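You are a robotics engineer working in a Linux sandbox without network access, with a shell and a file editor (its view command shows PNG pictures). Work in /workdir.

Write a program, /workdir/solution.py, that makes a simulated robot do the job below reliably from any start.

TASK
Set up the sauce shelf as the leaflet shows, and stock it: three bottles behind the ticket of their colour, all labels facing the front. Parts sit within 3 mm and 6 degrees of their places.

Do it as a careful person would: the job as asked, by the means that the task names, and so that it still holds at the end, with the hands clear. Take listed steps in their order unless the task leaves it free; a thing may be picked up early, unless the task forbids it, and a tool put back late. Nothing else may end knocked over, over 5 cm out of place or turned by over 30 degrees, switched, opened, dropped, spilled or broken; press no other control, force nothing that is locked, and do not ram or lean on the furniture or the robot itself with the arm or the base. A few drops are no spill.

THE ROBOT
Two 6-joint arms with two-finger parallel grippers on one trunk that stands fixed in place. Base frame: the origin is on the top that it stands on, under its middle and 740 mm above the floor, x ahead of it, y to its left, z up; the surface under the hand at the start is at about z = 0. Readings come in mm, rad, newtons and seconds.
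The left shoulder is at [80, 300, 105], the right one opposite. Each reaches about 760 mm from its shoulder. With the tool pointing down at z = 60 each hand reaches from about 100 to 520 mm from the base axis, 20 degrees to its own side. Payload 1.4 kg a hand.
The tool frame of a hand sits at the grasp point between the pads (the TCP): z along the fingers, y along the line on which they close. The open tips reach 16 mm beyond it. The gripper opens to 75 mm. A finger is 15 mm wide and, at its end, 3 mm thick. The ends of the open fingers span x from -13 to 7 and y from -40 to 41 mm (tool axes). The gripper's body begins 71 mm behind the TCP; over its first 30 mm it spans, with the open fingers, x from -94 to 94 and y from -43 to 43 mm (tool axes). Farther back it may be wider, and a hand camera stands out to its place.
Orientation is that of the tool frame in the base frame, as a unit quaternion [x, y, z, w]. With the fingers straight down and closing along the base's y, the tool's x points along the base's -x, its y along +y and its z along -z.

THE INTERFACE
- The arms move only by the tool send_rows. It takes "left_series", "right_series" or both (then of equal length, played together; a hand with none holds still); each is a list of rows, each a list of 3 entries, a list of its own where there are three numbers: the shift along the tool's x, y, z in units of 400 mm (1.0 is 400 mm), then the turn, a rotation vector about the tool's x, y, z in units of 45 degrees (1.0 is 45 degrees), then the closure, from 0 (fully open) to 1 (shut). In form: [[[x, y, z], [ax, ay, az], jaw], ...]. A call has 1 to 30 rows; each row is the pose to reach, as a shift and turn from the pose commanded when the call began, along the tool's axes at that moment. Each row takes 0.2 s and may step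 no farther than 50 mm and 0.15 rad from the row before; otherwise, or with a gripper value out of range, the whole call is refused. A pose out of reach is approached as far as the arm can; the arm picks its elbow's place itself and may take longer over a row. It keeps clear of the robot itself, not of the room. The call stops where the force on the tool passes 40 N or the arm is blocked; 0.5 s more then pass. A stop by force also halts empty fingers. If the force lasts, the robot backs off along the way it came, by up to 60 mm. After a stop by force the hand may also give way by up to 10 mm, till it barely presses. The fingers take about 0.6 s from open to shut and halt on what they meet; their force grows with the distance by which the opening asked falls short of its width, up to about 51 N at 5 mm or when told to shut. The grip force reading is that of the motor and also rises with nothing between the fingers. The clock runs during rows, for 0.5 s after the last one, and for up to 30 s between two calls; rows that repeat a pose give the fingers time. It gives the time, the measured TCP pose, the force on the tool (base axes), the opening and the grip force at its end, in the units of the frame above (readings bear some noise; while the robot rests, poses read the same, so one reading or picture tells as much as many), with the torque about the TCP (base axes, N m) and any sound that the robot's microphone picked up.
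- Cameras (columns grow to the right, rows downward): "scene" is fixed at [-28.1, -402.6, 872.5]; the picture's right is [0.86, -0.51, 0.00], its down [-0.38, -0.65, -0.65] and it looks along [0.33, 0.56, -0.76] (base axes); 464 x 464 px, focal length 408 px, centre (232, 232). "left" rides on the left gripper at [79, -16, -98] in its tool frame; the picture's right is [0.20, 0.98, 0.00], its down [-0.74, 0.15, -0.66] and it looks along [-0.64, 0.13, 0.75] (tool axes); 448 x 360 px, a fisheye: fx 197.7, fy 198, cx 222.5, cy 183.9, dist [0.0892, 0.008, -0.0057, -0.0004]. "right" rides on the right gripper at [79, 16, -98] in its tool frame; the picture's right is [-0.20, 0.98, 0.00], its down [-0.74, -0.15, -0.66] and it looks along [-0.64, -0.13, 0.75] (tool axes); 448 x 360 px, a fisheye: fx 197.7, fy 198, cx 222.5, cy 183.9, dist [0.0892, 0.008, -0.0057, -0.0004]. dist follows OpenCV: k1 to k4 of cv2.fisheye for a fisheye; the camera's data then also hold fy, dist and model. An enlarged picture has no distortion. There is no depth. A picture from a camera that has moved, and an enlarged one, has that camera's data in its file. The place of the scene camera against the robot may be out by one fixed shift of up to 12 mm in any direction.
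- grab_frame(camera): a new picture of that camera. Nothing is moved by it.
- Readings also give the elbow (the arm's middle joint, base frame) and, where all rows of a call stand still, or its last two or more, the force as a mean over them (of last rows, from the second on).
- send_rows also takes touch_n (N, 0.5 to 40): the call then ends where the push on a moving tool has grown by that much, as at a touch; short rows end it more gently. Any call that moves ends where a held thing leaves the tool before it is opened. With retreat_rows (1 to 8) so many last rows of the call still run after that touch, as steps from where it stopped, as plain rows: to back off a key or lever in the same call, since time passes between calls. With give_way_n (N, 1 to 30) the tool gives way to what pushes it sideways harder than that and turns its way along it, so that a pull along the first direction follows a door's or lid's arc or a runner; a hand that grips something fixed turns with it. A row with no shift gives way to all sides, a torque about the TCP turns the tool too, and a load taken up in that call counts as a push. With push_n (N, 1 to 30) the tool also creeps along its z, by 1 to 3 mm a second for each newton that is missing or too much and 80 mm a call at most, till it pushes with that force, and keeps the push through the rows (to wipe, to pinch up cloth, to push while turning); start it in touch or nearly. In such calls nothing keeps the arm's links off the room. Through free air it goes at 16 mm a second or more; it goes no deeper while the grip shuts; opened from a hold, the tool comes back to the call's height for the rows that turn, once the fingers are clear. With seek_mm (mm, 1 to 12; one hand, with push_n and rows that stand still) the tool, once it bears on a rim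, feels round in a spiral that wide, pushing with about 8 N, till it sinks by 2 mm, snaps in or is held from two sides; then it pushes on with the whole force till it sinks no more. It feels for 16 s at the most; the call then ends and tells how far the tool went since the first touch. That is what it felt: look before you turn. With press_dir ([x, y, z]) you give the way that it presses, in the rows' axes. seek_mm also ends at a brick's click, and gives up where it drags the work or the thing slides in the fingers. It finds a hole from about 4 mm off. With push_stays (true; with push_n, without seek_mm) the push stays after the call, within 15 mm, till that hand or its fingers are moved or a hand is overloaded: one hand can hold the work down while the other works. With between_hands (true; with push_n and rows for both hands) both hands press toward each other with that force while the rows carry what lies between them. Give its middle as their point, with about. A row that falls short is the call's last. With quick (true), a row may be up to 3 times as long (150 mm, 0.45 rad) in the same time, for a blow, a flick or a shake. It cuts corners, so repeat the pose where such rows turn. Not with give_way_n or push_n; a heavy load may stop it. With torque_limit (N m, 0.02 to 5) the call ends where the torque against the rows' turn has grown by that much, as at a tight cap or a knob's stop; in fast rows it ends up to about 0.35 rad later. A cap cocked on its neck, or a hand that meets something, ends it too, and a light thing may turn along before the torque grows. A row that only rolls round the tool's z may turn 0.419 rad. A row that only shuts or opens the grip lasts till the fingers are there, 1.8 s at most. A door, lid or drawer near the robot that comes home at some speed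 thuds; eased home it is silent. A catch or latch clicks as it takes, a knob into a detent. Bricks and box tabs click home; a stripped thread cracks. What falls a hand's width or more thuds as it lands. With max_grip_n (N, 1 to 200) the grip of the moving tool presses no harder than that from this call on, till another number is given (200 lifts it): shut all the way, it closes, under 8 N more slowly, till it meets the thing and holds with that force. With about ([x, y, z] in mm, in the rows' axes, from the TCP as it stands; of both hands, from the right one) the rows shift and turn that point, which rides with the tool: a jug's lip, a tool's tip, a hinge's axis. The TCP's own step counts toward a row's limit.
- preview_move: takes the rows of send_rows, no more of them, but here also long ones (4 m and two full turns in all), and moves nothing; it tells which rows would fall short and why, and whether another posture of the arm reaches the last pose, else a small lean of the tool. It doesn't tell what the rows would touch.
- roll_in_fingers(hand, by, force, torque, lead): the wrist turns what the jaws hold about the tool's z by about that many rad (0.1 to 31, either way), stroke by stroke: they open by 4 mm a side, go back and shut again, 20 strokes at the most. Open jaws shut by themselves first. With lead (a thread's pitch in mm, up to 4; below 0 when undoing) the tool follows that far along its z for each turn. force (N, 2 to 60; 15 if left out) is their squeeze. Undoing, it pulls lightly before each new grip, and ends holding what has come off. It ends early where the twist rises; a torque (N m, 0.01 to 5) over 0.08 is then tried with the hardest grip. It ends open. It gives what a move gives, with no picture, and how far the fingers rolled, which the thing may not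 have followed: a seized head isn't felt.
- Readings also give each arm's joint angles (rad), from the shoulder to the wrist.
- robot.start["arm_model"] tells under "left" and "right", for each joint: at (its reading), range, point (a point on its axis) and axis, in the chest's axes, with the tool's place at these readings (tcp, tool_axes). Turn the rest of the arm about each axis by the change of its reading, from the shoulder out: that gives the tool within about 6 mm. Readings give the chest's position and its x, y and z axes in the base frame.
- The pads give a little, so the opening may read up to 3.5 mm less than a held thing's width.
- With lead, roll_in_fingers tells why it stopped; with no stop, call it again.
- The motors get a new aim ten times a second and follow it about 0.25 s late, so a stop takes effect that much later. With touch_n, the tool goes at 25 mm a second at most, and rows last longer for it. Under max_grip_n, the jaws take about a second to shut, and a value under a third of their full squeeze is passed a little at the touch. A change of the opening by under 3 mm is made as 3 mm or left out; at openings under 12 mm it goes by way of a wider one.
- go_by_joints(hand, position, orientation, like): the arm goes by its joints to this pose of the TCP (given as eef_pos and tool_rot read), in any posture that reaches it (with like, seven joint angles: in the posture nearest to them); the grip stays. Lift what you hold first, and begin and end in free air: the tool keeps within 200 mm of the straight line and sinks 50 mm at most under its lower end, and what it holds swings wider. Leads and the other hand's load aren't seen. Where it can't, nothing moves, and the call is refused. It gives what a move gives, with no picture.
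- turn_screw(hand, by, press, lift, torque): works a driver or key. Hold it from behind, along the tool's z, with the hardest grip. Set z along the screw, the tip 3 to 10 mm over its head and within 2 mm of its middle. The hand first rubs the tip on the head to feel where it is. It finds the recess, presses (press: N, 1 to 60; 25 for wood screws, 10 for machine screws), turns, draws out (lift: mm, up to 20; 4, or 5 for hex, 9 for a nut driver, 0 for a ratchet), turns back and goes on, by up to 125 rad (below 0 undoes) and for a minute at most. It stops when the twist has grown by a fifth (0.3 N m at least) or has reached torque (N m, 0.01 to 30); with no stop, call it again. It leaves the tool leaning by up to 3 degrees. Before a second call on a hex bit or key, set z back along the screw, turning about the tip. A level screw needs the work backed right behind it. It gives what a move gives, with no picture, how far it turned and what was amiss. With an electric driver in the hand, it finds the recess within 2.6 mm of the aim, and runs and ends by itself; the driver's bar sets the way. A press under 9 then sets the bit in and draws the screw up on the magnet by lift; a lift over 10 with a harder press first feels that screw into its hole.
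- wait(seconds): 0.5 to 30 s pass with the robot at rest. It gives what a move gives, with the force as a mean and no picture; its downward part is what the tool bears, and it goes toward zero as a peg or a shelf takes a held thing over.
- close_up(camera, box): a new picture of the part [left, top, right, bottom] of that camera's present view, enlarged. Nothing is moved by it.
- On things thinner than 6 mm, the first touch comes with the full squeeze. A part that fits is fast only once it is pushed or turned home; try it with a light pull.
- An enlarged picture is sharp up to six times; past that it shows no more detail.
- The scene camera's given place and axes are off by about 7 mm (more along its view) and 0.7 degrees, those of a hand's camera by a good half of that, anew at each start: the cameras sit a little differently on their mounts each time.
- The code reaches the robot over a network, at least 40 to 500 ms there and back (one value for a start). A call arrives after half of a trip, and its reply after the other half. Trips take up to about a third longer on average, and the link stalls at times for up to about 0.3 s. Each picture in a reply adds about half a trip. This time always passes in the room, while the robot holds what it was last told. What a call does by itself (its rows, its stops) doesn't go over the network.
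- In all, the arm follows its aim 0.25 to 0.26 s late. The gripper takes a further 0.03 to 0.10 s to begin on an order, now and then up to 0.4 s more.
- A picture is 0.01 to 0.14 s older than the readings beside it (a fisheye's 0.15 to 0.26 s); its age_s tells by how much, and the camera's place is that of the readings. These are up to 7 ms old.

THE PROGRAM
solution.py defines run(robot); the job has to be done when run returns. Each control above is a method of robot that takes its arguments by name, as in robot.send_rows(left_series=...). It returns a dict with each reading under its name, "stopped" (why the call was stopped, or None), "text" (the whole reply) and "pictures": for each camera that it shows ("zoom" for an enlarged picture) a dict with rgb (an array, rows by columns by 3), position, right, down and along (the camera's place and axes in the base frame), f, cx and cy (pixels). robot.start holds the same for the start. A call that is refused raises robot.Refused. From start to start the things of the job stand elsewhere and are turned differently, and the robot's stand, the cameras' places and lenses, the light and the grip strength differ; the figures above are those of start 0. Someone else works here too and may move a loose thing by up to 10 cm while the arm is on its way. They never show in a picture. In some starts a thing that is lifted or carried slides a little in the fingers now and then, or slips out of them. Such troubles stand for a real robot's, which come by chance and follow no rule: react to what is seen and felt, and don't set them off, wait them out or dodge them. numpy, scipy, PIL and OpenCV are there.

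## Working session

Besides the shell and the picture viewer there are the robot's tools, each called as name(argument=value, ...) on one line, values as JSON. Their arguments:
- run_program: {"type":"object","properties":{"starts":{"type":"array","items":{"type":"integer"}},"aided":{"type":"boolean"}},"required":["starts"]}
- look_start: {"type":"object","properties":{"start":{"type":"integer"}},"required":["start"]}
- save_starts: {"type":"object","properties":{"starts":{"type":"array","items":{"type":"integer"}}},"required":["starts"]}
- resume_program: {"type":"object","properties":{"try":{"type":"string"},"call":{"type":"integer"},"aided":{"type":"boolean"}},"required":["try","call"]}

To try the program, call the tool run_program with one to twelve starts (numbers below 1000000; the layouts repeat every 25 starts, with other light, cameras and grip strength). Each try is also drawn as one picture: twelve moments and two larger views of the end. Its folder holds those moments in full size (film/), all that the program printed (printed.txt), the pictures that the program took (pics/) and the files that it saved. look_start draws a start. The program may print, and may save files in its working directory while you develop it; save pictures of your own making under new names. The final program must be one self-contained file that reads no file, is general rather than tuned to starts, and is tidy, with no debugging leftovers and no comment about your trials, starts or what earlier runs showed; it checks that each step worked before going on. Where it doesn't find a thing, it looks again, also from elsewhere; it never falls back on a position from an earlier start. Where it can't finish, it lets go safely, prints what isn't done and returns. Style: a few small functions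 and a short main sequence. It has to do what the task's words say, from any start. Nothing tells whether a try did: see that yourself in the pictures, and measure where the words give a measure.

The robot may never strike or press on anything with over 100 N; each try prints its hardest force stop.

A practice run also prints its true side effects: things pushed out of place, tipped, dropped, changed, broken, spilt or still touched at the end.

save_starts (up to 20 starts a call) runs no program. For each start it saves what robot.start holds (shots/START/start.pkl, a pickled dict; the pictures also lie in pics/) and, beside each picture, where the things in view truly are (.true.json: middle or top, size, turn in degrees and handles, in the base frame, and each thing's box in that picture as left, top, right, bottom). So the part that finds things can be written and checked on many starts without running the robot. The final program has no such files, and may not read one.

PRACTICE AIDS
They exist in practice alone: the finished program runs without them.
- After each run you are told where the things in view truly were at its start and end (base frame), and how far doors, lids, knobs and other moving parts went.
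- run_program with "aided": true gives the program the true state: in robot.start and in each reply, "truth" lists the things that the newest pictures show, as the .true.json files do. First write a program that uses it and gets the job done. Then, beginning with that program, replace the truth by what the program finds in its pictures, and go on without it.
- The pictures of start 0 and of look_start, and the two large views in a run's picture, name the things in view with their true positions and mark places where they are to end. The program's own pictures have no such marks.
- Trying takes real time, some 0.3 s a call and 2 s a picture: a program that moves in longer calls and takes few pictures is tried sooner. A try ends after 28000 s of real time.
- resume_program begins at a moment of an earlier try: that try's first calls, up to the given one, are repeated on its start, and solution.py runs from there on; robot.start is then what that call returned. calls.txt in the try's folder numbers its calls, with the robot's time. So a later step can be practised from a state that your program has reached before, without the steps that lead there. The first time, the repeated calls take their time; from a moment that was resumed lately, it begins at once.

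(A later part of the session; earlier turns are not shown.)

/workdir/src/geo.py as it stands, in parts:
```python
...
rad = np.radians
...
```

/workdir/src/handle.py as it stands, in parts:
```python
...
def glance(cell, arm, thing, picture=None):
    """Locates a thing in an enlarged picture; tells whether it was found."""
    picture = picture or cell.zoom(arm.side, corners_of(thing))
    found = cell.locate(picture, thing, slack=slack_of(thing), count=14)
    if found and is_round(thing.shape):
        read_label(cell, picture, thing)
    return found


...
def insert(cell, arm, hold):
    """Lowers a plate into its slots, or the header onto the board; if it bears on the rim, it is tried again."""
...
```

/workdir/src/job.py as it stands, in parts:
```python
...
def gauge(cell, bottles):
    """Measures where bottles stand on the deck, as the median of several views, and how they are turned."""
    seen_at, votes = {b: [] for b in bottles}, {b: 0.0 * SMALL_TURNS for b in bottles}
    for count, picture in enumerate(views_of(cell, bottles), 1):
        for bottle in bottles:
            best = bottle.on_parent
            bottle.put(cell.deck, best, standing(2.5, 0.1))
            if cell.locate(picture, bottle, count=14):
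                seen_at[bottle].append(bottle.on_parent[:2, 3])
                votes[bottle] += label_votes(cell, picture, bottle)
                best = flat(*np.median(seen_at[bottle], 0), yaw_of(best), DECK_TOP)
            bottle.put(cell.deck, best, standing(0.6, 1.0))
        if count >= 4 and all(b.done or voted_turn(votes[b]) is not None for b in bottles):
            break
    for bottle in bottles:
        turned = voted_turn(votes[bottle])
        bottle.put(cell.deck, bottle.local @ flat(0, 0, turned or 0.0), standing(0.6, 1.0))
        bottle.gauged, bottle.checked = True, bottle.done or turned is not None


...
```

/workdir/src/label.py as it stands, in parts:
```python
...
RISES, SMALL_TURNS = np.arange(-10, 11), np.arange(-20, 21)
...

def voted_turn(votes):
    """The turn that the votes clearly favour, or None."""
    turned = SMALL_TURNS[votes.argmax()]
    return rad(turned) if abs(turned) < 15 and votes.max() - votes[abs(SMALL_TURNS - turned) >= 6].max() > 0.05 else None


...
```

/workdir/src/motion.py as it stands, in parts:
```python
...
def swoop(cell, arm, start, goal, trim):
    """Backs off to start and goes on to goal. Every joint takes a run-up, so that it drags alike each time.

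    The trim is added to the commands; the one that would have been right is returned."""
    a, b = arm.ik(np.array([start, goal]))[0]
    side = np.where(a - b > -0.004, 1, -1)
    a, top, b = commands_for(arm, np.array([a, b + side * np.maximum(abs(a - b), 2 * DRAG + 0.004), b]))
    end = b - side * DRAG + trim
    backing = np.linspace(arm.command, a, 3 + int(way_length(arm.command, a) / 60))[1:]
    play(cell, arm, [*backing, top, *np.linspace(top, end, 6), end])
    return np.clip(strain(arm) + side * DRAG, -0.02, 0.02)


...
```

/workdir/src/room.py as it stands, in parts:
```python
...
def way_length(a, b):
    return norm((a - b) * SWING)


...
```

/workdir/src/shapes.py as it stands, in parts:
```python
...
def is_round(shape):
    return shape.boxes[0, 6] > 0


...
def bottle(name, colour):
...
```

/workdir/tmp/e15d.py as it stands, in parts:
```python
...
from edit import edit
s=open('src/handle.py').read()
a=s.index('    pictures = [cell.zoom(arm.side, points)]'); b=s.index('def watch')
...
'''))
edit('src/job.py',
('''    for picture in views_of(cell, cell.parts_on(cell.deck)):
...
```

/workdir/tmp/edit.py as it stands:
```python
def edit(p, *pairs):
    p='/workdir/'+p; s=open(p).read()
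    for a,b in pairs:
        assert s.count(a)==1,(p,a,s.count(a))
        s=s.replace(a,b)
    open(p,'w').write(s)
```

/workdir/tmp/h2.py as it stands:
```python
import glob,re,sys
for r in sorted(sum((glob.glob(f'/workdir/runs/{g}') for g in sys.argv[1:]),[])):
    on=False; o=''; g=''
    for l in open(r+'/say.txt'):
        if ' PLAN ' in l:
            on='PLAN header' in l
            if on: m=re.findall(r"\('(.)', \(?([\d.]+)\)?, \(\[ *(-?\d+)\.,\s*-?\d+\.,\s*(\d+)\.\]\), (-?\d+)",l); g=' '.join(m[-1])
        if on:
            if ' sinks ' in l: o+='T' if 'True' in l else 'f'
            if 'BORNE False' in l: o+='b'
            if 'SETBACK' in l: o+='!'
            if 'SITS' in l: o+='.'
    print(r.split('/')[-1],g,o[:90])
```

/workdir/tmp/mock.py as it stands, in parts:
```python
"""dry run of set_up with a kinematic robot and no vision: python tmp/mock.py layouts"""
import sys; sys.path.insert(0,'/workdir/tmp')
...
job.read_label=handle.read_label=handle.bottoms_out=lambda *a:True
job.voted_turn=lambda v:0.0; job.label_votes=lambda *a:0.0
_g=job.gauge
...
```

```bash
cd /workdir; cat > tmp/e1.py <<'E'
import sys; sys.path.insert(0,'tmp')
from edit import edit
edit('src/handle.py',('    if found and is_round(thing.shape):\n','    if found and is_round(thing.shape) and not thing.done:\n'))
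edit('src/label.py',('''def voted_turn(votes):
    """The turn that the votes clearly favour, or None."""
    turned = SMALL_TURNS[votes.argmax()]
    return rad(turned) if abs(turned) < 15 and votes.max() - votes[abs(SMALL_TURNS - turned) >= 6].max() > 0.05 else None
''','''def voted_turn(votes, lead=0.05):
    """The turn that the votes favour by this lead, or None."""
    turned = SMALL_TURNS[votes.argmax()]
    return rad(turned) if abs(turned) < 15 and votes.max() - votes[abs(SMALL_TURNS - turned) >= 6].max() > lead else None
'''))
edit('src/job.py',('turned = voted_turn(votes[bottle])','turned = voted_turn(votes[bottle], 0.14 if bottle.done else 0.05)'))
edit('src/motion.py',('3 + int(way_length(arm.command, a) / 60))[1:]','max(3, 2 + int(abs(a - arm.command).sum() / 0.1)))[1:]'))
edit('tmp/mock.py',('lambda v:0.0','lambda *v:0.0'))
E
python tmp/e1.py; cat tmp/h1.py | head -30 | cut -c1-250; grep "PLAN header" runs/032_start222/say.txt | cut -c1-220; timeout 100 python tmp/h2.py '032_start222' | cut -c1-200 | head -70
```

```text
"""belief vs truth of header on board over time: h1.py RUN a b"""
import sys; sys.path.insert(0,'/workdir/tmp')
from log import *
np.set_printoptions(precision=1,suppress=True,linewidth=200)
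G=Log(sys.argv[1]); a,b=map(int,sys.argv[2:4]); S=[l for l in G.L if 'state' in l]; last={}
for l,n in zip(S,S[1:]):
    if l['kind']!='snap': continue
    for t in l['truth'] or []: last[t['name']]=t
    if not a<=l['call']<=b: continue
    c=G.cell(n if n['call']<=l['call']+1 else l); D=inv(c.deck.T); h,bd=c.named('header')[0],c.named('board')[0]
    H,B,K=last['header sign'],last['back board'],last['shelf deck']; TD=inv(flat(*K['centre'][:2],rad(K['yaw'])))
    print(l['call'],l['cam'][0],l['by'][-2][:12],'after' if n['call']<=l['call']+1 else 'befor','bel',at(D,middle_of(h))-(0,89.2,197),f"{(np.degrees(yaw_of(D@h.T))+90)%180-90:.1f}",'true',at(TD,H['centre'])-(0,89.2,197),(H['yaw']-K['yaw']+90)%180-90,
[348 839s c64] PLAN header [('l', (0.76), ([31.,  0., 49.]), 10, 12, ([ 0., 35.])), ('l', (0.9), ([31.,  0., 49.]), 10, 12, ([0., 0.])), ('r', (0.66), ([-61.,   0.,  36.]), 80, 12, ([0., 0.])), ('r', (0.66), ([-61.,   0.
[373 902s c65] PLAN header [('r', 1.0, ([-59.,  -0.,  33.]), 80, 12, ([0., 0.])), ('r', (0.66), ([-59.,  -0.,  33.]), 80, 12, ([16., 64.]))]
[580 1459s c77] PLAN header [('r', 1.0, ([-60.,   0.,  31.]), 80, 12, ([0., 0.])), ('r', (0.66), ([-60.,   0.,  31.]), 80, 12, ([16., 64.]))]
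[797 2020s c90] PLAN header [('r', 1.0, ([-60.,   0.,  31.]), 82, 12, ([0., 0.])), ('r', (0.66), ([-60.,   0.,  31.]), 82, 12, ([16., 64.]))]
[1011 2565s c104] PLAN header [('r', 1.0, ([-60.,  -0.,  32.]), 82, 12, ([0., 0.])), ('r', (0.66), ([-60.,  -0.,  32.]), 82, 12, ([16., 64.]))]
[1025 2589s c106] PLAN header [('r', 1.0, ([-59.,  -0.,  32.]), 82, 12, ([0., 0.])), ('r', (0.66), ([-59.,  -0.,  32.]), 82, 12, ([16., 64.]))]
032_start222 r 0.66 -59 32 82 fffffffffffffffffffffffffffff!fffffffffffffffffffffffffffff!fffffffffffffffffffffffffffff!
```

```bash
cd /workdir; sed -n '/^\[373 /,/^\[470 /p' runs/032_start222/say.txt | grep -v "locate" | cut -c1-110 | sed 's/ c[0-9]*\]/]/' | head -64; echo ...; sed -n '/^\[1025 /,/^\[1092 /p' runs/032_start222/say.txt | grep  "feet\|sinks\|BORNE\|SITS\|CHECK" | cut -c1-110; timeout 100 python tmp/h1.py 032_start222 373 470 | grep "after" | cut -c1-150 | head -24
```

```text
[373 902s] MARK
[373 902s] PLAN header [('r', 1.0, ([-59.,  -0.,  33.]), 80, 12, ([0., 0.])), ('r', (0.66), ([-59.,  -0., 
[382 915s] feet 2 [[-7.6, 5.3, 29.2], [-7.6, 5.8, 29.3]]
[385 920s] feet 1 [[-7.8, 5.5, 28.6], [-7.8, 6.0, 28.2]]
[386 925s] swoop [[0.7, 0.8, 18.4], [0.7, 1.1, 19.5]] [-1.  1.  2.  2. -1.  4.]
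[387 925s] feet 1 [[0.6, 4.8, 16.1], [0.6, 5.9, 15.5]]
[388 928s] swoop [[0.2, -0.9, 16.8], [0.2, -1.6, 17.2]] [-1.  1.  1.  4.  3.  0.]
[389 931s] swoop [[-0.6, 0.1, 16.4], [-0.6, 0.5, 17.0]] [ 0.  4. -5. 10. -1.  3.]
[390 933s] lower 5.0 [[2.0, -1.6, 12.1], [1.9, -1.6, 17.4]]
[391 939s] sinks False [[0.4, -3.6, 13.0], [0.2, -4.6, 22.2]]
[392 942s] swoop [[0.4, -0.7, 20.1], [0.4, -0.8, 20.7]] [ 0.  6.  3.  1.  0. -3.]
[393 942s] feet 1 [[0.4, -0.8, 20.2], [0.4, -0.8, 20.6]]
[394 946s] swoop [[0.5, -0.3, 15.8], [0.5, -0.7, 15.4]] [-0.  3.  4.  1.  2. -3.]
[395 949s] swoop [[-0.4, 1.4, 17.3], [-0.4, 1.9, 17.4]] [-3.  7.  2. -1.  3. -5.]
[396 951s] lower 5.0 [[2.0, -0.9, 12.5], [2.0, -1.8, 18.1]]
[397 956s] sinks False [[1.5, -2.9, 12.9], [1.3, -3.1, 22.5]]
[398 959s] swoop [[0.2, -0.6, 14.8], [0.2, -0.9, 15.6]] [-1.  5. -6. 12.  1. -2.]
[399 959s] feet 1 [[-1.4, -0.4, 11.2], [-1.4, 1.3, 9.7]]
[400 963s] swoop [[0.5, -0.3, 17.9], [0.5, 0.0, 18.3]] [ 1.  3.  0. 10. -4.  4.]
[401 965s] lower 5.0 [[2.4, -1.4, 11.3], [2.3, -1.1, 16.0]]
[402 971s] sinks False [[2.2, -3.3, 12.2], [2.0, -4.6, 20.0]]
[403 974s] swoop [[-0.6, 0.4, 16.5], [-0.6, 0.1, 16.7]] [-0.  6. -6. 12. -2.  1.]
[404 974s] feet 1 [[-0.4, 0.4, 16.5], [-0.4, 0.1, 16.7]]
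[405 976s] lower 5.0 [[1.9, -1.0, 13.1], [1.8, -1.7, 18.2]]
[406 982s] sinks False [[1.1, -3.5, 13.3], [0.9, -5.1, 22.1]]
[409 986s] feet 1 [[1.7, -3.8, 13.0], [1.4, -5.3, 22.3]]
[412 993s] feet 1 [[1.5, -3.7, 12.7], [1.3, -5.2, 21.5]]
[413 997s] swoop [[0.3, -0.1, 16.1], [0.3, -0.3, 15.7]] [-2.  5. -5.  8.  1. -2.]
[414 997s] feet 1 [[-0.0, -0.4, 11.5], [-0.1, 0.9, 8.8]]
[415 1001s] swoop [[0.4, 0.0, 19.0], [0.4, -0.2, 20.1]] [-1.  7. -1.  8.  1.  2.]
[416 1004s] swoop [[-0.5, -0.8, 14.4], [-0.5, -1.1, 12.4]] [-0.  3.  2. -3.  2. -0.]
[417 1006s] lower 5.0 [[1.1, -1.6, 10.7], [1.1, -2.1, 12.2]]
[418 1011s] sinks False [[0.2, -3.7, 9.8], [0.1, -5.7, 14.9]]
[419 1014s] swoop [[2.2, 0.8, 15.6], [2.2, 1.5, 16.5]] [ 0.  4. -7.  8. -4.  1.]
[420 1017s] swoop [[2.7, -0.9, 21.4], [2.7, -1.1, 22.2]] [ 1.  7.  4. -2. -3. -5.]
[421 1020s] swoop [[3.9, 0.5, 15.8], [3.9, 0.8, 16.0]] [-1.  2.  6.  1. -3. -3.]
[422 1022s] lower 5.0 [[5.9, -0.5, 11.7], [5.8, -1.5, 17.9]]
[423 1028s] sinks False [[4.7, -3.3, 11.5], [4.4, -6.1, 20.8]]
[424 1031s] swoop [[-3.7, -1.0, 14.8], [-3.7, -2.4, 14.9]] [ 1.  5. -5. 10.  1. -3.]
[425 1034s] swoop [[-1.8, -0.2, 16.6], [-1.8, 0.2, 16.5]] [ 2.  0.  2.  6. -3.  2.]
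[426 1036s] lower 5.0 [[-0.3, -1.0, 12.5], [-0.3, -0.5, 16.1]]
[427 1041s] sinks False [[-0.8, -3.5, 12.8], [-1.0, -4.0, 20.0]]
[428 1044s] swoop [[-1.6, 1.1, 14.9], [-1.6, 0.1, 14.5]] [  1.   6. -11.  11.   3.   0.]
[429 1047s] swoop [[1.2, 1.1, 18.7], [1.2, 2.1, 19.3]] [ 0.  4. -2.  7. -0. -3.]
[430 1050s] swoop [[0.3, 0.8, 17.7], [0.3, 0.4, 17.8]] [ 1.  3.  3.  3. -1.  4.]
[431 1053s] lower 5.0 [[1.9, -0.1, 11.6], [1.9, -0.4, 16.3]]
[432 1058s] sinks False [[0.8, -3.3, 11.6], [0.6, -5.0, 20.3]]
[436 1062s] feet 2 [[-0.9, -3.4, 11.1], [-1.2, -5.0, 21.2]]
[439 1068s] feet 1 [[-0.8, -3.4, 10.7], [-1.1, -5.1, 20.4]]
[440 1073s] swoop [[-0.0, -1.1, 15.4], [-0.0, -1.0, 14.9]] [ 2.  3. -1.  5. -1. -0.]
[441 1073s] feet 1 [[-0.6, -1.0, 12.1], [-0.6, 0.6, 9.3]]
[442 1077s] swoop [[1.0, -0.4, 15.5], [1.0, 0.3, 15.4]] [ 0. -2.  0.  8. -3. -2.]
[443 1080s] swoop [[-0.6, -0.5, 16.0], [-0.6, -0.3, 15.6]] [ 1. -1. -1.  6. -5. -0.]
[444 1082s] lower 5.0 [[0.1, -1.1, 10.2], [0.0, -1.5, 12.8]]
[445 1087s] sinks False [[-0.3, -3.5, 10.3], [-0.4, -5.0, 16.5]]
[446 1090s] swoop [[3.0, 0.5, 20.6], [3.0, 0.0, 21.8]] [ 2.  2.  5.  2. -4.  2.]
[447 1093s] swoop [[2.2, 0.3, 15.9], [2.2, -0.0, 15.4]] [ 1.  2.  4.  1. -2. -3.]
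[448 1096s] swoop [[2.5, 1.0, 15.9], [2.5, 0.6, 16.2]] [ 1.  2.  0.  6. -1.  0.]
[449 1098s] lower 5.0 [[4.0, 1.2, 10.7], [3.9, 1.0, 14.5]]
[450 1104s] sinks False [[3.8, -2.9, 11.0], [3.7, -4.8, 19.4]]
[451 1107s] swoop [[2.4, 0.7, 18.2], [2.4, 1.2, 18.6]] [-0.  6.  1.  3. -3.  4.]
[452 1110s] swoop [[1.6, -1.7, 15.6], [1.6, -2.3, 15.5]] [ 2.  7. -5.  7. -2.  4.]
[453 1113s] swoop [[2.9, -1.3, 16.5], [2.9, -1.0, 16.1]] [ 2.  5. -0.  3. -3.  0.]
[454 1115s] lower 5.0 [[5.4, -1.4, 12.3], [5.3, -1.1, 16.5]]
...
[1034 2602s c107] feet 2 [[9.5, 14.2, 29.1], [9.2, 3.8, 27.6]]
[1039 2612s c107] feet 2 [[9.1, 13.8, 28.1], [8.8, 3.2, 26.2]]
[1042 2617s c108] feet 2 [[-0.6, -0.3, 19.2], [-0.6, 1.7, 20.7]]
[1045 2629s c108] sinks False [[2.0, -5.8, 12.3], [1.8, -8.4, 21.1]]
[1048 2632s c108] feet 2 [[0.9, -1.0, 18.6], [0.9, -1.4, 18.8]]
[1050 2639s c108] sinks True [[-0.3, -0.4, 4.4], [-0.3, -0.0, 3.9]]
[1053 2645s c108] BORNE True
[1055 2645s c108] feet 2 [[1.6, -3.1, 0.0], [1.6, -3.0, 4.1]]
[1059 2652s c108] feet 2 [[-1.0, 2.8, 15.3], [-1.0, 2.9, 16.6]]
[1062 2661s c108] sinks True [[0.1, -1.2, 7.6], [0.1, -1.0, 8.0]]
[1065 2667s c108] BORNE True
[1067 2667s c108] feet 2 [[1.8, -2.9, -0.8], [1.8, -3.0, 2.6]]
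[1071 2674s c109] feet 2 [[-1.1, 0.9, 16.0], [-1.1, 1.8, 16.2]]
[1073 2681s c109] sinks True [[-0.0, 0.2, 4.0], [-0.0, -0.7, 3.1]]
[1076 2686s c109] BORNE True
[1078 2686s c109] feet 2 [[1.9, -1.8, -0.5], [1.8, -2.7, 4.0]]
[1084 2697s c109] SITS header [ 0.   0.  -0.1 -1.2 -0.  -0. ]
[1089 2712s c110] CHECK header [-0.1  0.1  0.1 -1.4 -0.   0.1]
375 r bring_over after bel [ 0.2 16.1 65.5] -0.0 true [-2.7 18.7 63. ] 0.0 | board bel [-0. -0. -0.] true [-0.6  0.4  0. ] 
376 r bring_over after bel [-9.1  9.9 64.5] 2.1 true [-2.7 18.7 63. ] 0.0 | board bel [ 0. -0. -0.] true [-0.6  0.4  0. ] 
380 l insert after bel [-4.6  4.4 32.2] 0.0 true [ 5.7 12.8 29. ] -2.0 | board bel [ 0. -0. -0.] true [-0.6  0.4  0. ] 
381 r look_at_feet after bel [-4.4  4.4 32.5] 0.0 true [ 5.7 12.8 29. ] -2.0 | board bel [-0. -0.  0.] true [-0.6  0.4  0. ] 
384 l insert after bel [-7.8  5.6 28.3] 0.1 true [ 5.7 12.8 29. ] -2.0 | board bel [ 0.1 -0.1 -0. ] true [-0.6  0.4  0. ] 
408 l insert after bel [ 0.3 -7.4 17.4] -0.6 true [11.1 -2.9 18. ] -3.0 | board bel [ 0.1 -1.2 -0. ] true [-0.9 -1.6  0. ] 
411 l insert after bel [ 0.3 -7.3 17. ] -0.6 true [12.1 -3.  18. ] -3.0 | board bel [ 0.1 -1.2 -0. ] true [-0.9 -1.6  0. ] 
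434 l insert after bel [-0.3 -6.9 16.9] -0.6 true [11.2 -1.9 17. ] -3.0 | board bel [ 0.  -1.1 -0. ] true [-0.9 -1.6  0. ] 
435 r look_at_feet after bel [-0.6 -6.9 17. ] -0.6 true [11.2 -1.9 17. ] -3.0 | board bel [ 0.  -1.1 -0. ] true [-0.9 -1.6  0. ] 
438 l insert after bel [-2.2 -7.3 15.4] -0.7 true [11.2 -1.9 17. ] -3.0 | board bel [ 0.  -1.1 -0. ] true [-0.9 -1.6  0. ] 
462 l insert after bel [-1.2 -4.3 15.2] -0.3 true [10.3 -0.8 16. ] -3.0 | board bel [ 0.1 -1.   0. ] true [-0.9 -1.6  0. ] 
465 l insert after bel [-1.  -4.3 15.6] -0.3 true [10.3 -0.8 16. ] -3.0 | board bel [ 0.1 -1.   0. ] true [-0.9 -1.6  0. ] 
```

```bash
cd /workdir; wc -l src/*; cat build.py; (cd tmp; timeout 400 python mock.py 0 2>&1 | tail -15)
```

```text
      0 src/__pycache__
     91 src/belief.py
    208 src/body.py
    158 src/geo.py
    362 src/handle.py
    355 src/job.py
     98 src/label.py
    183 src/motion.py
    278 src/plan.py
    138 src/room.py
    159 src/shapes.py
    264 src/sight.py
    277 src/survey.py
   2571 total
"""Concatenates src/*.py into solution.py.  python build.py [dev main_module]"""
import re, sys
ORDER = "geo shapes belief sight body label room motion survey plan handle job".split()
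import os
def text(name):
    s = open(f"/workdir/src/{name}.py").read()
    return re.sub(r"^from (%s) import \*\n+" % "|".join(ORDER), "", s, flags=re.M).rstrip() + "\n"
parts = [text(n) for n in ORDER if os.path.exists(f"/workdir/src/{n}.py")]
head = open("/workdir/src/head.txt").read() if os.path.exists("/workdir/src/head.txt") else ""
out = head + "\n\n".join(parts)
if len(sys.argv) > 1:
    out += "\n\n" + open("/workdir/tmp/recorder.py").read()
    for extra in sys.argv[2:]:
        out += "\n\n" + open(extra).read()
open("/workdir/solution.py", "w").write(out)
print(len(out.splitlines()), "lines")
The shelf is set up and stocked.
0 D.99Ll20x0.99 D.99Ll10x0.99 D.99Ll10x0.99 D.99Ll10x0.99 B.71Ll10x-29z95.71 H.76Ll40x-61>Rl70x0.86 H.00Rl70x-0.86 F.99Ll20x0.99 T.96Ll-0x0.70 T.96Ll-0x0.70 T.95Ll10x0.66 B.92Ll50.92 B.92Ll50.92 B.98Rl30>Ll50.92 B.92Ll50.92 s[0.1 0.1] s[-0.2 -0.1] s[0.6 0.1] B.95Rl40.95 B.88Ll30.98 B.84Ll45.93 s[-0.5 -0.4] s[0.2 1. ] s[ 0.1 -0.2] s[-0.1  0.6] s[0.1 0.7] s[0.6 0.2] s[-1.4 -0.8] s[-1.6 -0.3] s[-2.1 -0.3] s[0.6 0.5] B.85Rl40.55 B.68Ll40.57 B.88Rl60>Ll30.59 B.89Ll30.59 s[-0.1 -0.5] s[0.1 0.1] s[0.  0.4] s[-0.   0.5] s[0.  0.4] s[-0.1  0.1] s[-1.3 -0. ] s[-1.5  0.1] s[-0.8 -0. ] calls 580 rows 5031 pics 337 [40.72  0.14] 91swc: src/__pycache__: Is a directory
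```

```bash
cd /workdir; cat src/job.py
```

```text
from handle import *

Goal = namedtuple("Goal", "name places")
SHELF_VIEWS = np.array([(0.6, 0.4, -0.7), (0, 0.8, -0.6), (-0.6, 0.4, -0.7), (0.3, 0.85, -0.4), (-0.3, 0.85, -0.4)])


def on_deck(cell, name, x, y, *yaws):
    return Goal(name, [Place(cell.deck, flat(x, y, rad(yaw), DECK_TOP)) for yaw in yaws])


def steps_of(cell):
    """The leaflet's steps; the goals within a step may be reached in any order."""
    yield [on_deck(cell, "divider", x, DIVIDER_Y, -90, 90) for x in DIVIDER_X]
    yield [on_deck(cell, "board", 0, BOARD_Y, 0, 180)]
    yield [Goal("header", [Place(board, flat(0, 0, np.pi * (board.local[0, 0] < 0), BOARD_TOP - POCKET))
                           for board in cell.named("board")])]
    yield [on_deck(cell, "fence", 0, FENCE_Y, 0, 180)]
    yield [on_deck(cell, colour + " ticket", x, TICKET_Y, 0) for colour, x in LANES.items()]
    for y in ROWS_Y:
        yield [on_deck(cell, colour + " bottle", x, y, 0) for colour, x in LANES.items()]


def fills(thing, goal, mm=20.0, degrees=180.0):
    return thing.shape.name == goal.name and any(
        thing.parent is place.parent and not moved(place.local, thing.on_parent, mm, degrees) for place in goal.places)


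def sits_well(thing, goal):
    """Whether a thing fills a goal; one that has been set there again and again may sit less exactly."""
    leeway = max(1, thing.placings, 2 * thing.done, 2.5 * is_round(thing.shape))
    return thing.checked and fills(thing, goal, leeway * 2.8, leeway * 5.0)


def unfilled(cell, goals):
    return [goal for goal in goals if not any(sits_well(thing, goal) for thing in cell.things)]


def loads_of(cell):
    return [arm.held for arm in cell.arms.values() if arm.held]


def candidates(cell, goal):
    """The things that could fill a goal: one in a hand, else one nearly there, else one that is on its way."""
    things = cell.named(goal.name)
    if loads_of(cell):
        return [t for t in things if t in loads_of(cell)]
    spare = [t for t in things if not t.done and (t.parent is not cell.deck or kind(t) != "divider")]
    return [t for t in things if fills(t, goal)] or [t for t in spare if t.relays or t.parent is cell.deck] or spare


def find_label(cell, bottle):
    """Looks at a bottle from one side after another until its label has been read."""
    point = middle_of(bottle)
    for angle in rad([0, 70, -70, 130, -130, 180]):
        arm, side = nearest_arm(cell, point - [0, 80, 0]), turn(2, angle)[:, 0]

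        def liking(Q, rays):
            return rays @ side - 3 * abs(rays[:, 2] + 0.6) + 2 * in_sight(cell, point, point - 200 * rays, bottle)

        if not bottle.labelled and look_from(cell, arm, point, 200, liking):
            glance(cell, arm, bottle)


def pushes_on(cell, arm, board):
    """Yields ways to turn the rack by a near corner: their ease, the rack's pose afterwards and the path of the tool."""
    rack, pivot = cell.rack, pose((0, 205, 0))
    for side in (-1, 1):
        swing = rack.T @ pivot @ pose(R=turn(2, -side * rad(np.linspace(-5, 10.5, 7)))) @ inv(pivot)
        with supposed_at(rack, swing[-1]):
            ease, room = ease_of_taking(cell, arm, board), Room(cell, arm, 0, skip=[rack])
        for roll in rad(np.arange(0, 360, 30)):
            tools = swing @ pose((109 * side, -113, 20), turn(1, side * rad(45)) @ turn(2, roll) @ DOWN) @ pose(-16 * UP)
            yield ease * min(*reach_ease(arm, tools, False), *ramp(room(arm.ik(tools)[0]), 0, 12)), swing[-1], tools


def turn_rack(cell, board):
    """Turns the rack a little with the fingertips, once, if the board in it can hardly be taken as it stands."""
    rack, arm = cell.rack, nearest_arm(cell, middle_of(board))
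    if rack.placings or ease_of_taking(cell, arm, board) > 0.45:
        return
    ease, after, tools = max(pushes_on(cell, arm, board), key=lambda push: push[0])
    if ease:
        arm.opening = 0.0
        travel(cell, arm, arm.ik(tools[0])[0])
        with contextlib.suppress(Setback):
            for T in [*tools[1:], tools[-1]]:
                urge(cell, arm, [arm.T, *straight(arm.T, T)])
        rack.put(None, after, on_bench(10, 4))
        rack.placings += 1
        glide(cell, arm, tools[2])
        find_again(cell, rack)


def choose(cell, goals, luck):
    """The thing to move next and its legs. A load that can't go on goes back."""
    options = []
    if goals[0].name.endswith("bottle") and not loads_of(cell):
        search_bottles(cell, [])
    for goal in goals:
        for thing in candidates(cell, goal):
            if is_round(thing.shape) and not isinstance(thing.parent, Arm):
                find_label(cell, thing)
            if thing.shape is BOARD and thing.parent is cell.rack:
                turn_rack(cell, thing)
            options.append((thing, plan(cell, thing, goal.places, thing.relays < 3, luck)))
    if not any(legs for _, legs in options):
        options = [(thing, plan(cell, thing, [thing.home], False)) for thing in loads_of(cell)]
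    options = [(thing, legs) for thing, legs in options if legs]
    if not options:
        for thing in loads_of(cell):  # Its slide may have been misjudged, so that is measured anew.
            thing.put(thing.parent, inv(thing.parent.grasp.tool), in_tool_axes(thing, SLIDE))
        raise Setback(f"no way was found to bring the {goals[0].name} to its place")
    return max(options, key=lambda option: worth(option[1]) + option[0].relays)


def find_dropped(cell, arm, thing):
    """Looks for a thing that has left the fingers or its place."""
    arm.held = None
    if is_round(thing.shape):
        x, y, _ = at(inv(cell.deck.T), thing.T[:3, 3])
        thing.put(cell.deck, flat(x, y, 0, DECK_TOP), standing(10, 1))
        thing.labelled = thing.gauged = False
        if max(abs(x), abs(y)) > 110 or not look_at(cell, arm, thing):
            thing.put(None, flat(*thing.T[:2, 3], 0), on_bench(20, 1))
            find_again(cell, thing)
        return
    thing.put(*thing.home, SEATED)
    if not look_at(cell, arm, thing):
        cell.remove(thing)


def back_off(cell, arm):
    """Takes a hand up and out of whatever it has met."""
    if not arm.held:
        grip(cell, arm, np.clip(arm.gap + 12, arm.opening, 75))
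    if room_of(cell, arm)(arm.q[None])[0] < 6:
        heights = [h for h in (45, 30, 15) if arm.ik(raised(arm.T, h))[1] > 0]
        glide(cell, arm, raised(arm.T, max(heights, default=5)), mm=8.0)


def recover(cell, trouble):
    """Gets the arms clear after a setback, and finds out where things are now."""
    print("Setback:", trouble)
    for arm in sorted(cell.arms.values(), key=lambda arm: arm.held is not None):
        with contextlib.suppress(Setback):
            back_off(cell, arm)
            if arm.held and not holding(arm):
                find_dropped(cell, arm, arm.held)
            if not arm.held or isinstance(trouble, Missing):
                park(cell, arm)
    if isinstance(trouble, Missing):
        with contextlib.suppress(Setback):
            find_again(cell, trouble.thing)


def persist(cell, action, tries):
    """Does something; after a setback it gets clear and tries again. The action is told how often it has failed."""
    for setbacks in range(tries):
        try:
            return action(setbacks)
        except Setback as trouble:
            recover(cell, trouble)
            if setbacks == tries - 1:
                raise


def check(cell, thing):
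    """Looks again at a thing that has been set down, but is not known to sit well."""
    arm, verdicts = nearest_arm(cell, middle_of(thing)), []
    while len(verdicts) < 3 and not any(verdicts):
        verdicts.append(look_at(cell, arm, thing))
    thing.checked = True
    if not any(verdicts) and verdicts.count(False) > 1:
        find_dropped(cell, arm, thing)


def advance(cell, goals, setbacks):
    """Moves one thing to its goal, or toward it."""
    for thing in [t for t in cell.things for goal in unfilled(cell, goals) if fills(t, goal) and not loads_of(cell)]:
        check(cell, thing)
    if unfilled(cell, goals):
        thing, legs = choose(cell, unfilled(cell, goals), min(0.2 * setbacks, 0.6))
        try:
            move(cell, thing, legs)
        except Setback:
            thing.setbacks += thing in loads_of(cell)
            raise
        thing.setbacks = 0
        thing.relays += len(legs) > 1 or legs[0].put.place is thing.home
        thing.placings += any(fills(thing, goal) for goal in goals)
    else:
        true_up(cell)


def cameras_on_shelf(cell):
    """Yields the names of cameras that see the shelf: the fixed one, then the hands' from several sides."""
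    for arm in cell.arms.values():
        park(cell, arm)
    yield "scene"
    point = at(cell.deck.T, (0, DIVIDER_Y, 120))
    for ahead in SHELF_VIEWS @ cell.deck.T[:3, :3].T:
        arm = look_with_either(cell, point, 240, lambda Q, rays: 6 * rays @ ahead)
        if arm:
            yield arm.side


def views_of(cell, things):
    """Yields enlarged pictures of things on the deck, in which the deck has been located."""
    for name in cameras_on_shelf(cell):
        picture = cell.snap(name)
        for block in (cell.deck, *cell.named("board")):
            if not cell.locate(picture, block, firm_parts(cell, block), slack_of(block)):
                break
        picture = cell.zoom(name, np.vstack([corners_of(thing) for thing in (cell.deck, *things)]))
        if cell.locate(picture, cell.deck, firm_parts(cell, cell.deck)):
            yield picture


def gauge(cell, bottles):
    """Measures where bottles stand on the deck, as the median of several views, and how they are turned."""
    seen_at, votes = {b: [] for b in bottles}, {b: 0.0 * SMALL_TURNS for b in bottles}
    for count, picture in enumerate(views_of(cell, bottles), 1):
        for bottle in bottles:
            best = bottle.on_parent
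            bottle.put(cell.deck, best, standing(2.5, 0.1))
            if cell.locate(picture, bottle, count=14):
                seen_at[bottle].append(bottle.on_parent[:2, 3])
                votes[bottle] += label_votes(cell, picture, bottle)
                best = flat(*np.median(seen_at[bottle], 0), yaw_of(best), DECK_TOP)
            bottle.put(cell.deck, best, standing(0.6, 1.0))
        if count >= 4 and all(b.done or voted_turn(votes[b]) is not None for b in bottles):
            break
    for bottle in bottles:
        turned = voted_turn(votes[bottle], 0.14 if bottle.done else 0.05)
        bottle.put(cell.deck, bottle.local @ flat(0, 0, turned or 0.0), standing(0.6, 1.0))
        bottle.gauged, bottle.checked = True, bottle.done or turned is not None


def true_up(cell):
    """Measures the bottles in the lanes, and shifts those that are off; those in front first."""
    goals = [goal for goals in steps_of(cell) for goal in goals][::-1]
    stock = [(bottle, goal) for goal in goals for bottle in cell.named("bottle") if fills(bottle, goal)]
    if not all(bottle.gauged for bottle, _ in stock):
        gauge(cell, [bottle for bottle, _ in stock])
    for bottle, goal in stock:
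        if bottle.shifts < 5 and not fills(bottle, goal, 1.8 + 0.2 * bottle.done, 2.5 + 1.3 * bottle.done):
            bottle.shifts, bottle.gauged = bottle.shifts + 1, False
            try:
                shift(cell, bottle, goal.places[0])
            except Setback as trouble:
                recover(cell, trouble)


def set_up(cell):
    """Takes the leaflet's steps in their order, each until it is seen to be done."""
    for goals in steps_of(cell):
        for _ in range(10 * len(goals)):
            persist(cell, lambda setbacks: advance(cell, goals, setbacks), 7)
        if unfilled(cell, goals):
            raise Setback(f"the {unfilled(cell, goals)[0].name} does not stay in its place")
        for thing in [t for t in cell.things for goal in goals if fills(t, goal) and not t.done]:
            thing.done, thing.shifts = True, 0
            if not is_round(thing.shape):
                thing.put(thing.parent, thing.local, SEATED * (1, 1, 1, thing.shape is BOARD, 1, 1))
        if goals[0].name == "header":
            straighten(cell)


def leans(cell, board, header):
    """Looks at the board from the side, till both deck and header are seen; tells whether it leans in its slots."""
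    point, axes = at(cell.deck.T, (0, BOARD_Y, 135)), cell.deck.T[:3, :3]
    for arm in 2 * sorted(cell.arms.values(), key=lambda arm: norm(point - BASE[arm.side])):
        if look_from(cell, arm, point, 300, lambda Q, rays: abs(rays @ axes) @ (3, -3, 0)):
            view_block(cell, arm, cell.deck)
            picture = cell.zoom(arm.side, np.vstack([corners_of(cell.deck), corners_of(header)]))
            if cell.locate(picture, cell.deck, count=30):
                board.doubt(LEANING)
                if cell.locate(picture, board, [header]) and cell.locate(picture, header):
                    break
    return abs(at(inv(cell.deck.T), middle_of(header))[1] - BOARD_Y) > 1.8


def set_upright(cell, board, header, luck):
    """Takes the header and moves it over the board's slots."""
    hold = easy_hold(cell, header, [(1.0, np.array([np.eye(4)] * 2))], luck)
    park(cell, cell.other(hold.arm))
    go_and_see(cell, header, hold)
    close_on(cell, header, hold)
    lean = at(inv(cell.deck.T), hold.arm.T[:3, 3])[1] - BOARD_Y
    settle(cell, hold.arm, pose(-lean * cell.deck.T[:3, 1]) @ hold.arm.T, [(0, 0, 0)])
    board.put(cell.deck, board.local, SEATED)
    open_and_leave(cell, header, hold)
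    for bottle in cell.named("bottle"):
        bottle.gauged = False


def straighten(cell):
    """Sets the board upright, if it has come to lean."""
    (board,), (header,), luck = cell.named("board"), cell.named("header"), 0.0
    for _ in range(5):
        try:
            if not leans(cell, board, header):
                return
            set_upright(cell, board, header, luck)
        except Setback as trouble:
            recover(cell, trouble)
            luck = 0.4 + 0.6 * luck


def review(cell):
    """Looks over the shelf's parts once more."""
    parts = [part for part in cell.things if part.parent is cell.deck and not is_round(part.shape)]
    for picture in itertools.islice(views_of(cell, cell.parts_on(cell.deck)), 4):
        for part in parts:
            cell.locate(picture, part, cell.parts_on(part), slack_of(part), count=14)


def lay_down(cell, arm):
    """Puts a load back; failing that, lowers it as far as there is room and lets go."""
    with contextlib.suppress(Setback):
        for leg in plan(cell, arm.held, [arm.held.home], False):
            put_down(cell, leg.put)
    if arm.held:
        Q, margin = arm.ik(np.array([raised(arm.T, height) for height in range(0, -300, -5)]))
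        follow(cell, arm, Q[:max(1, np.argmin((margin > 0) & (room_of(cell, arm)(Q) > -3)))], 8.0)
        cell.remove(arm.held)
        arm.held = None
        grip(cell, arm, arm.gap + 12)
        back_off(cell, arm)


def stand_down(cell):
    """Ends with both hands empty and clear, and tells what is not done."""
    for arm in sorted(cell.arms.values(), key=lambda arm: arm.held is None):
        with contextlib.suppress(Setback):
            if arm.held:
                lay_down(cell, arm)
            park(cell, arm)
    left = [goal.name for goals in steps_of(cell) for goal in unfilled(cell, goals)]
    print("Not in place: " + ", ".join(left) if left else "The shelf is set up and stocked.")


def run(robot):
    cell = Cell(robot)
    try:
        for arm in cell.arms.values():
            rise(cell, arm)
        persist(cell, lambda setbacks: survey(cell), 3)
        set_up(cell)
        review(cell)
        set_up(cell)
        straighten(cell)
    except Exception as trouble:
        print("Given up:", trouble)
    stand_down(cell)
```

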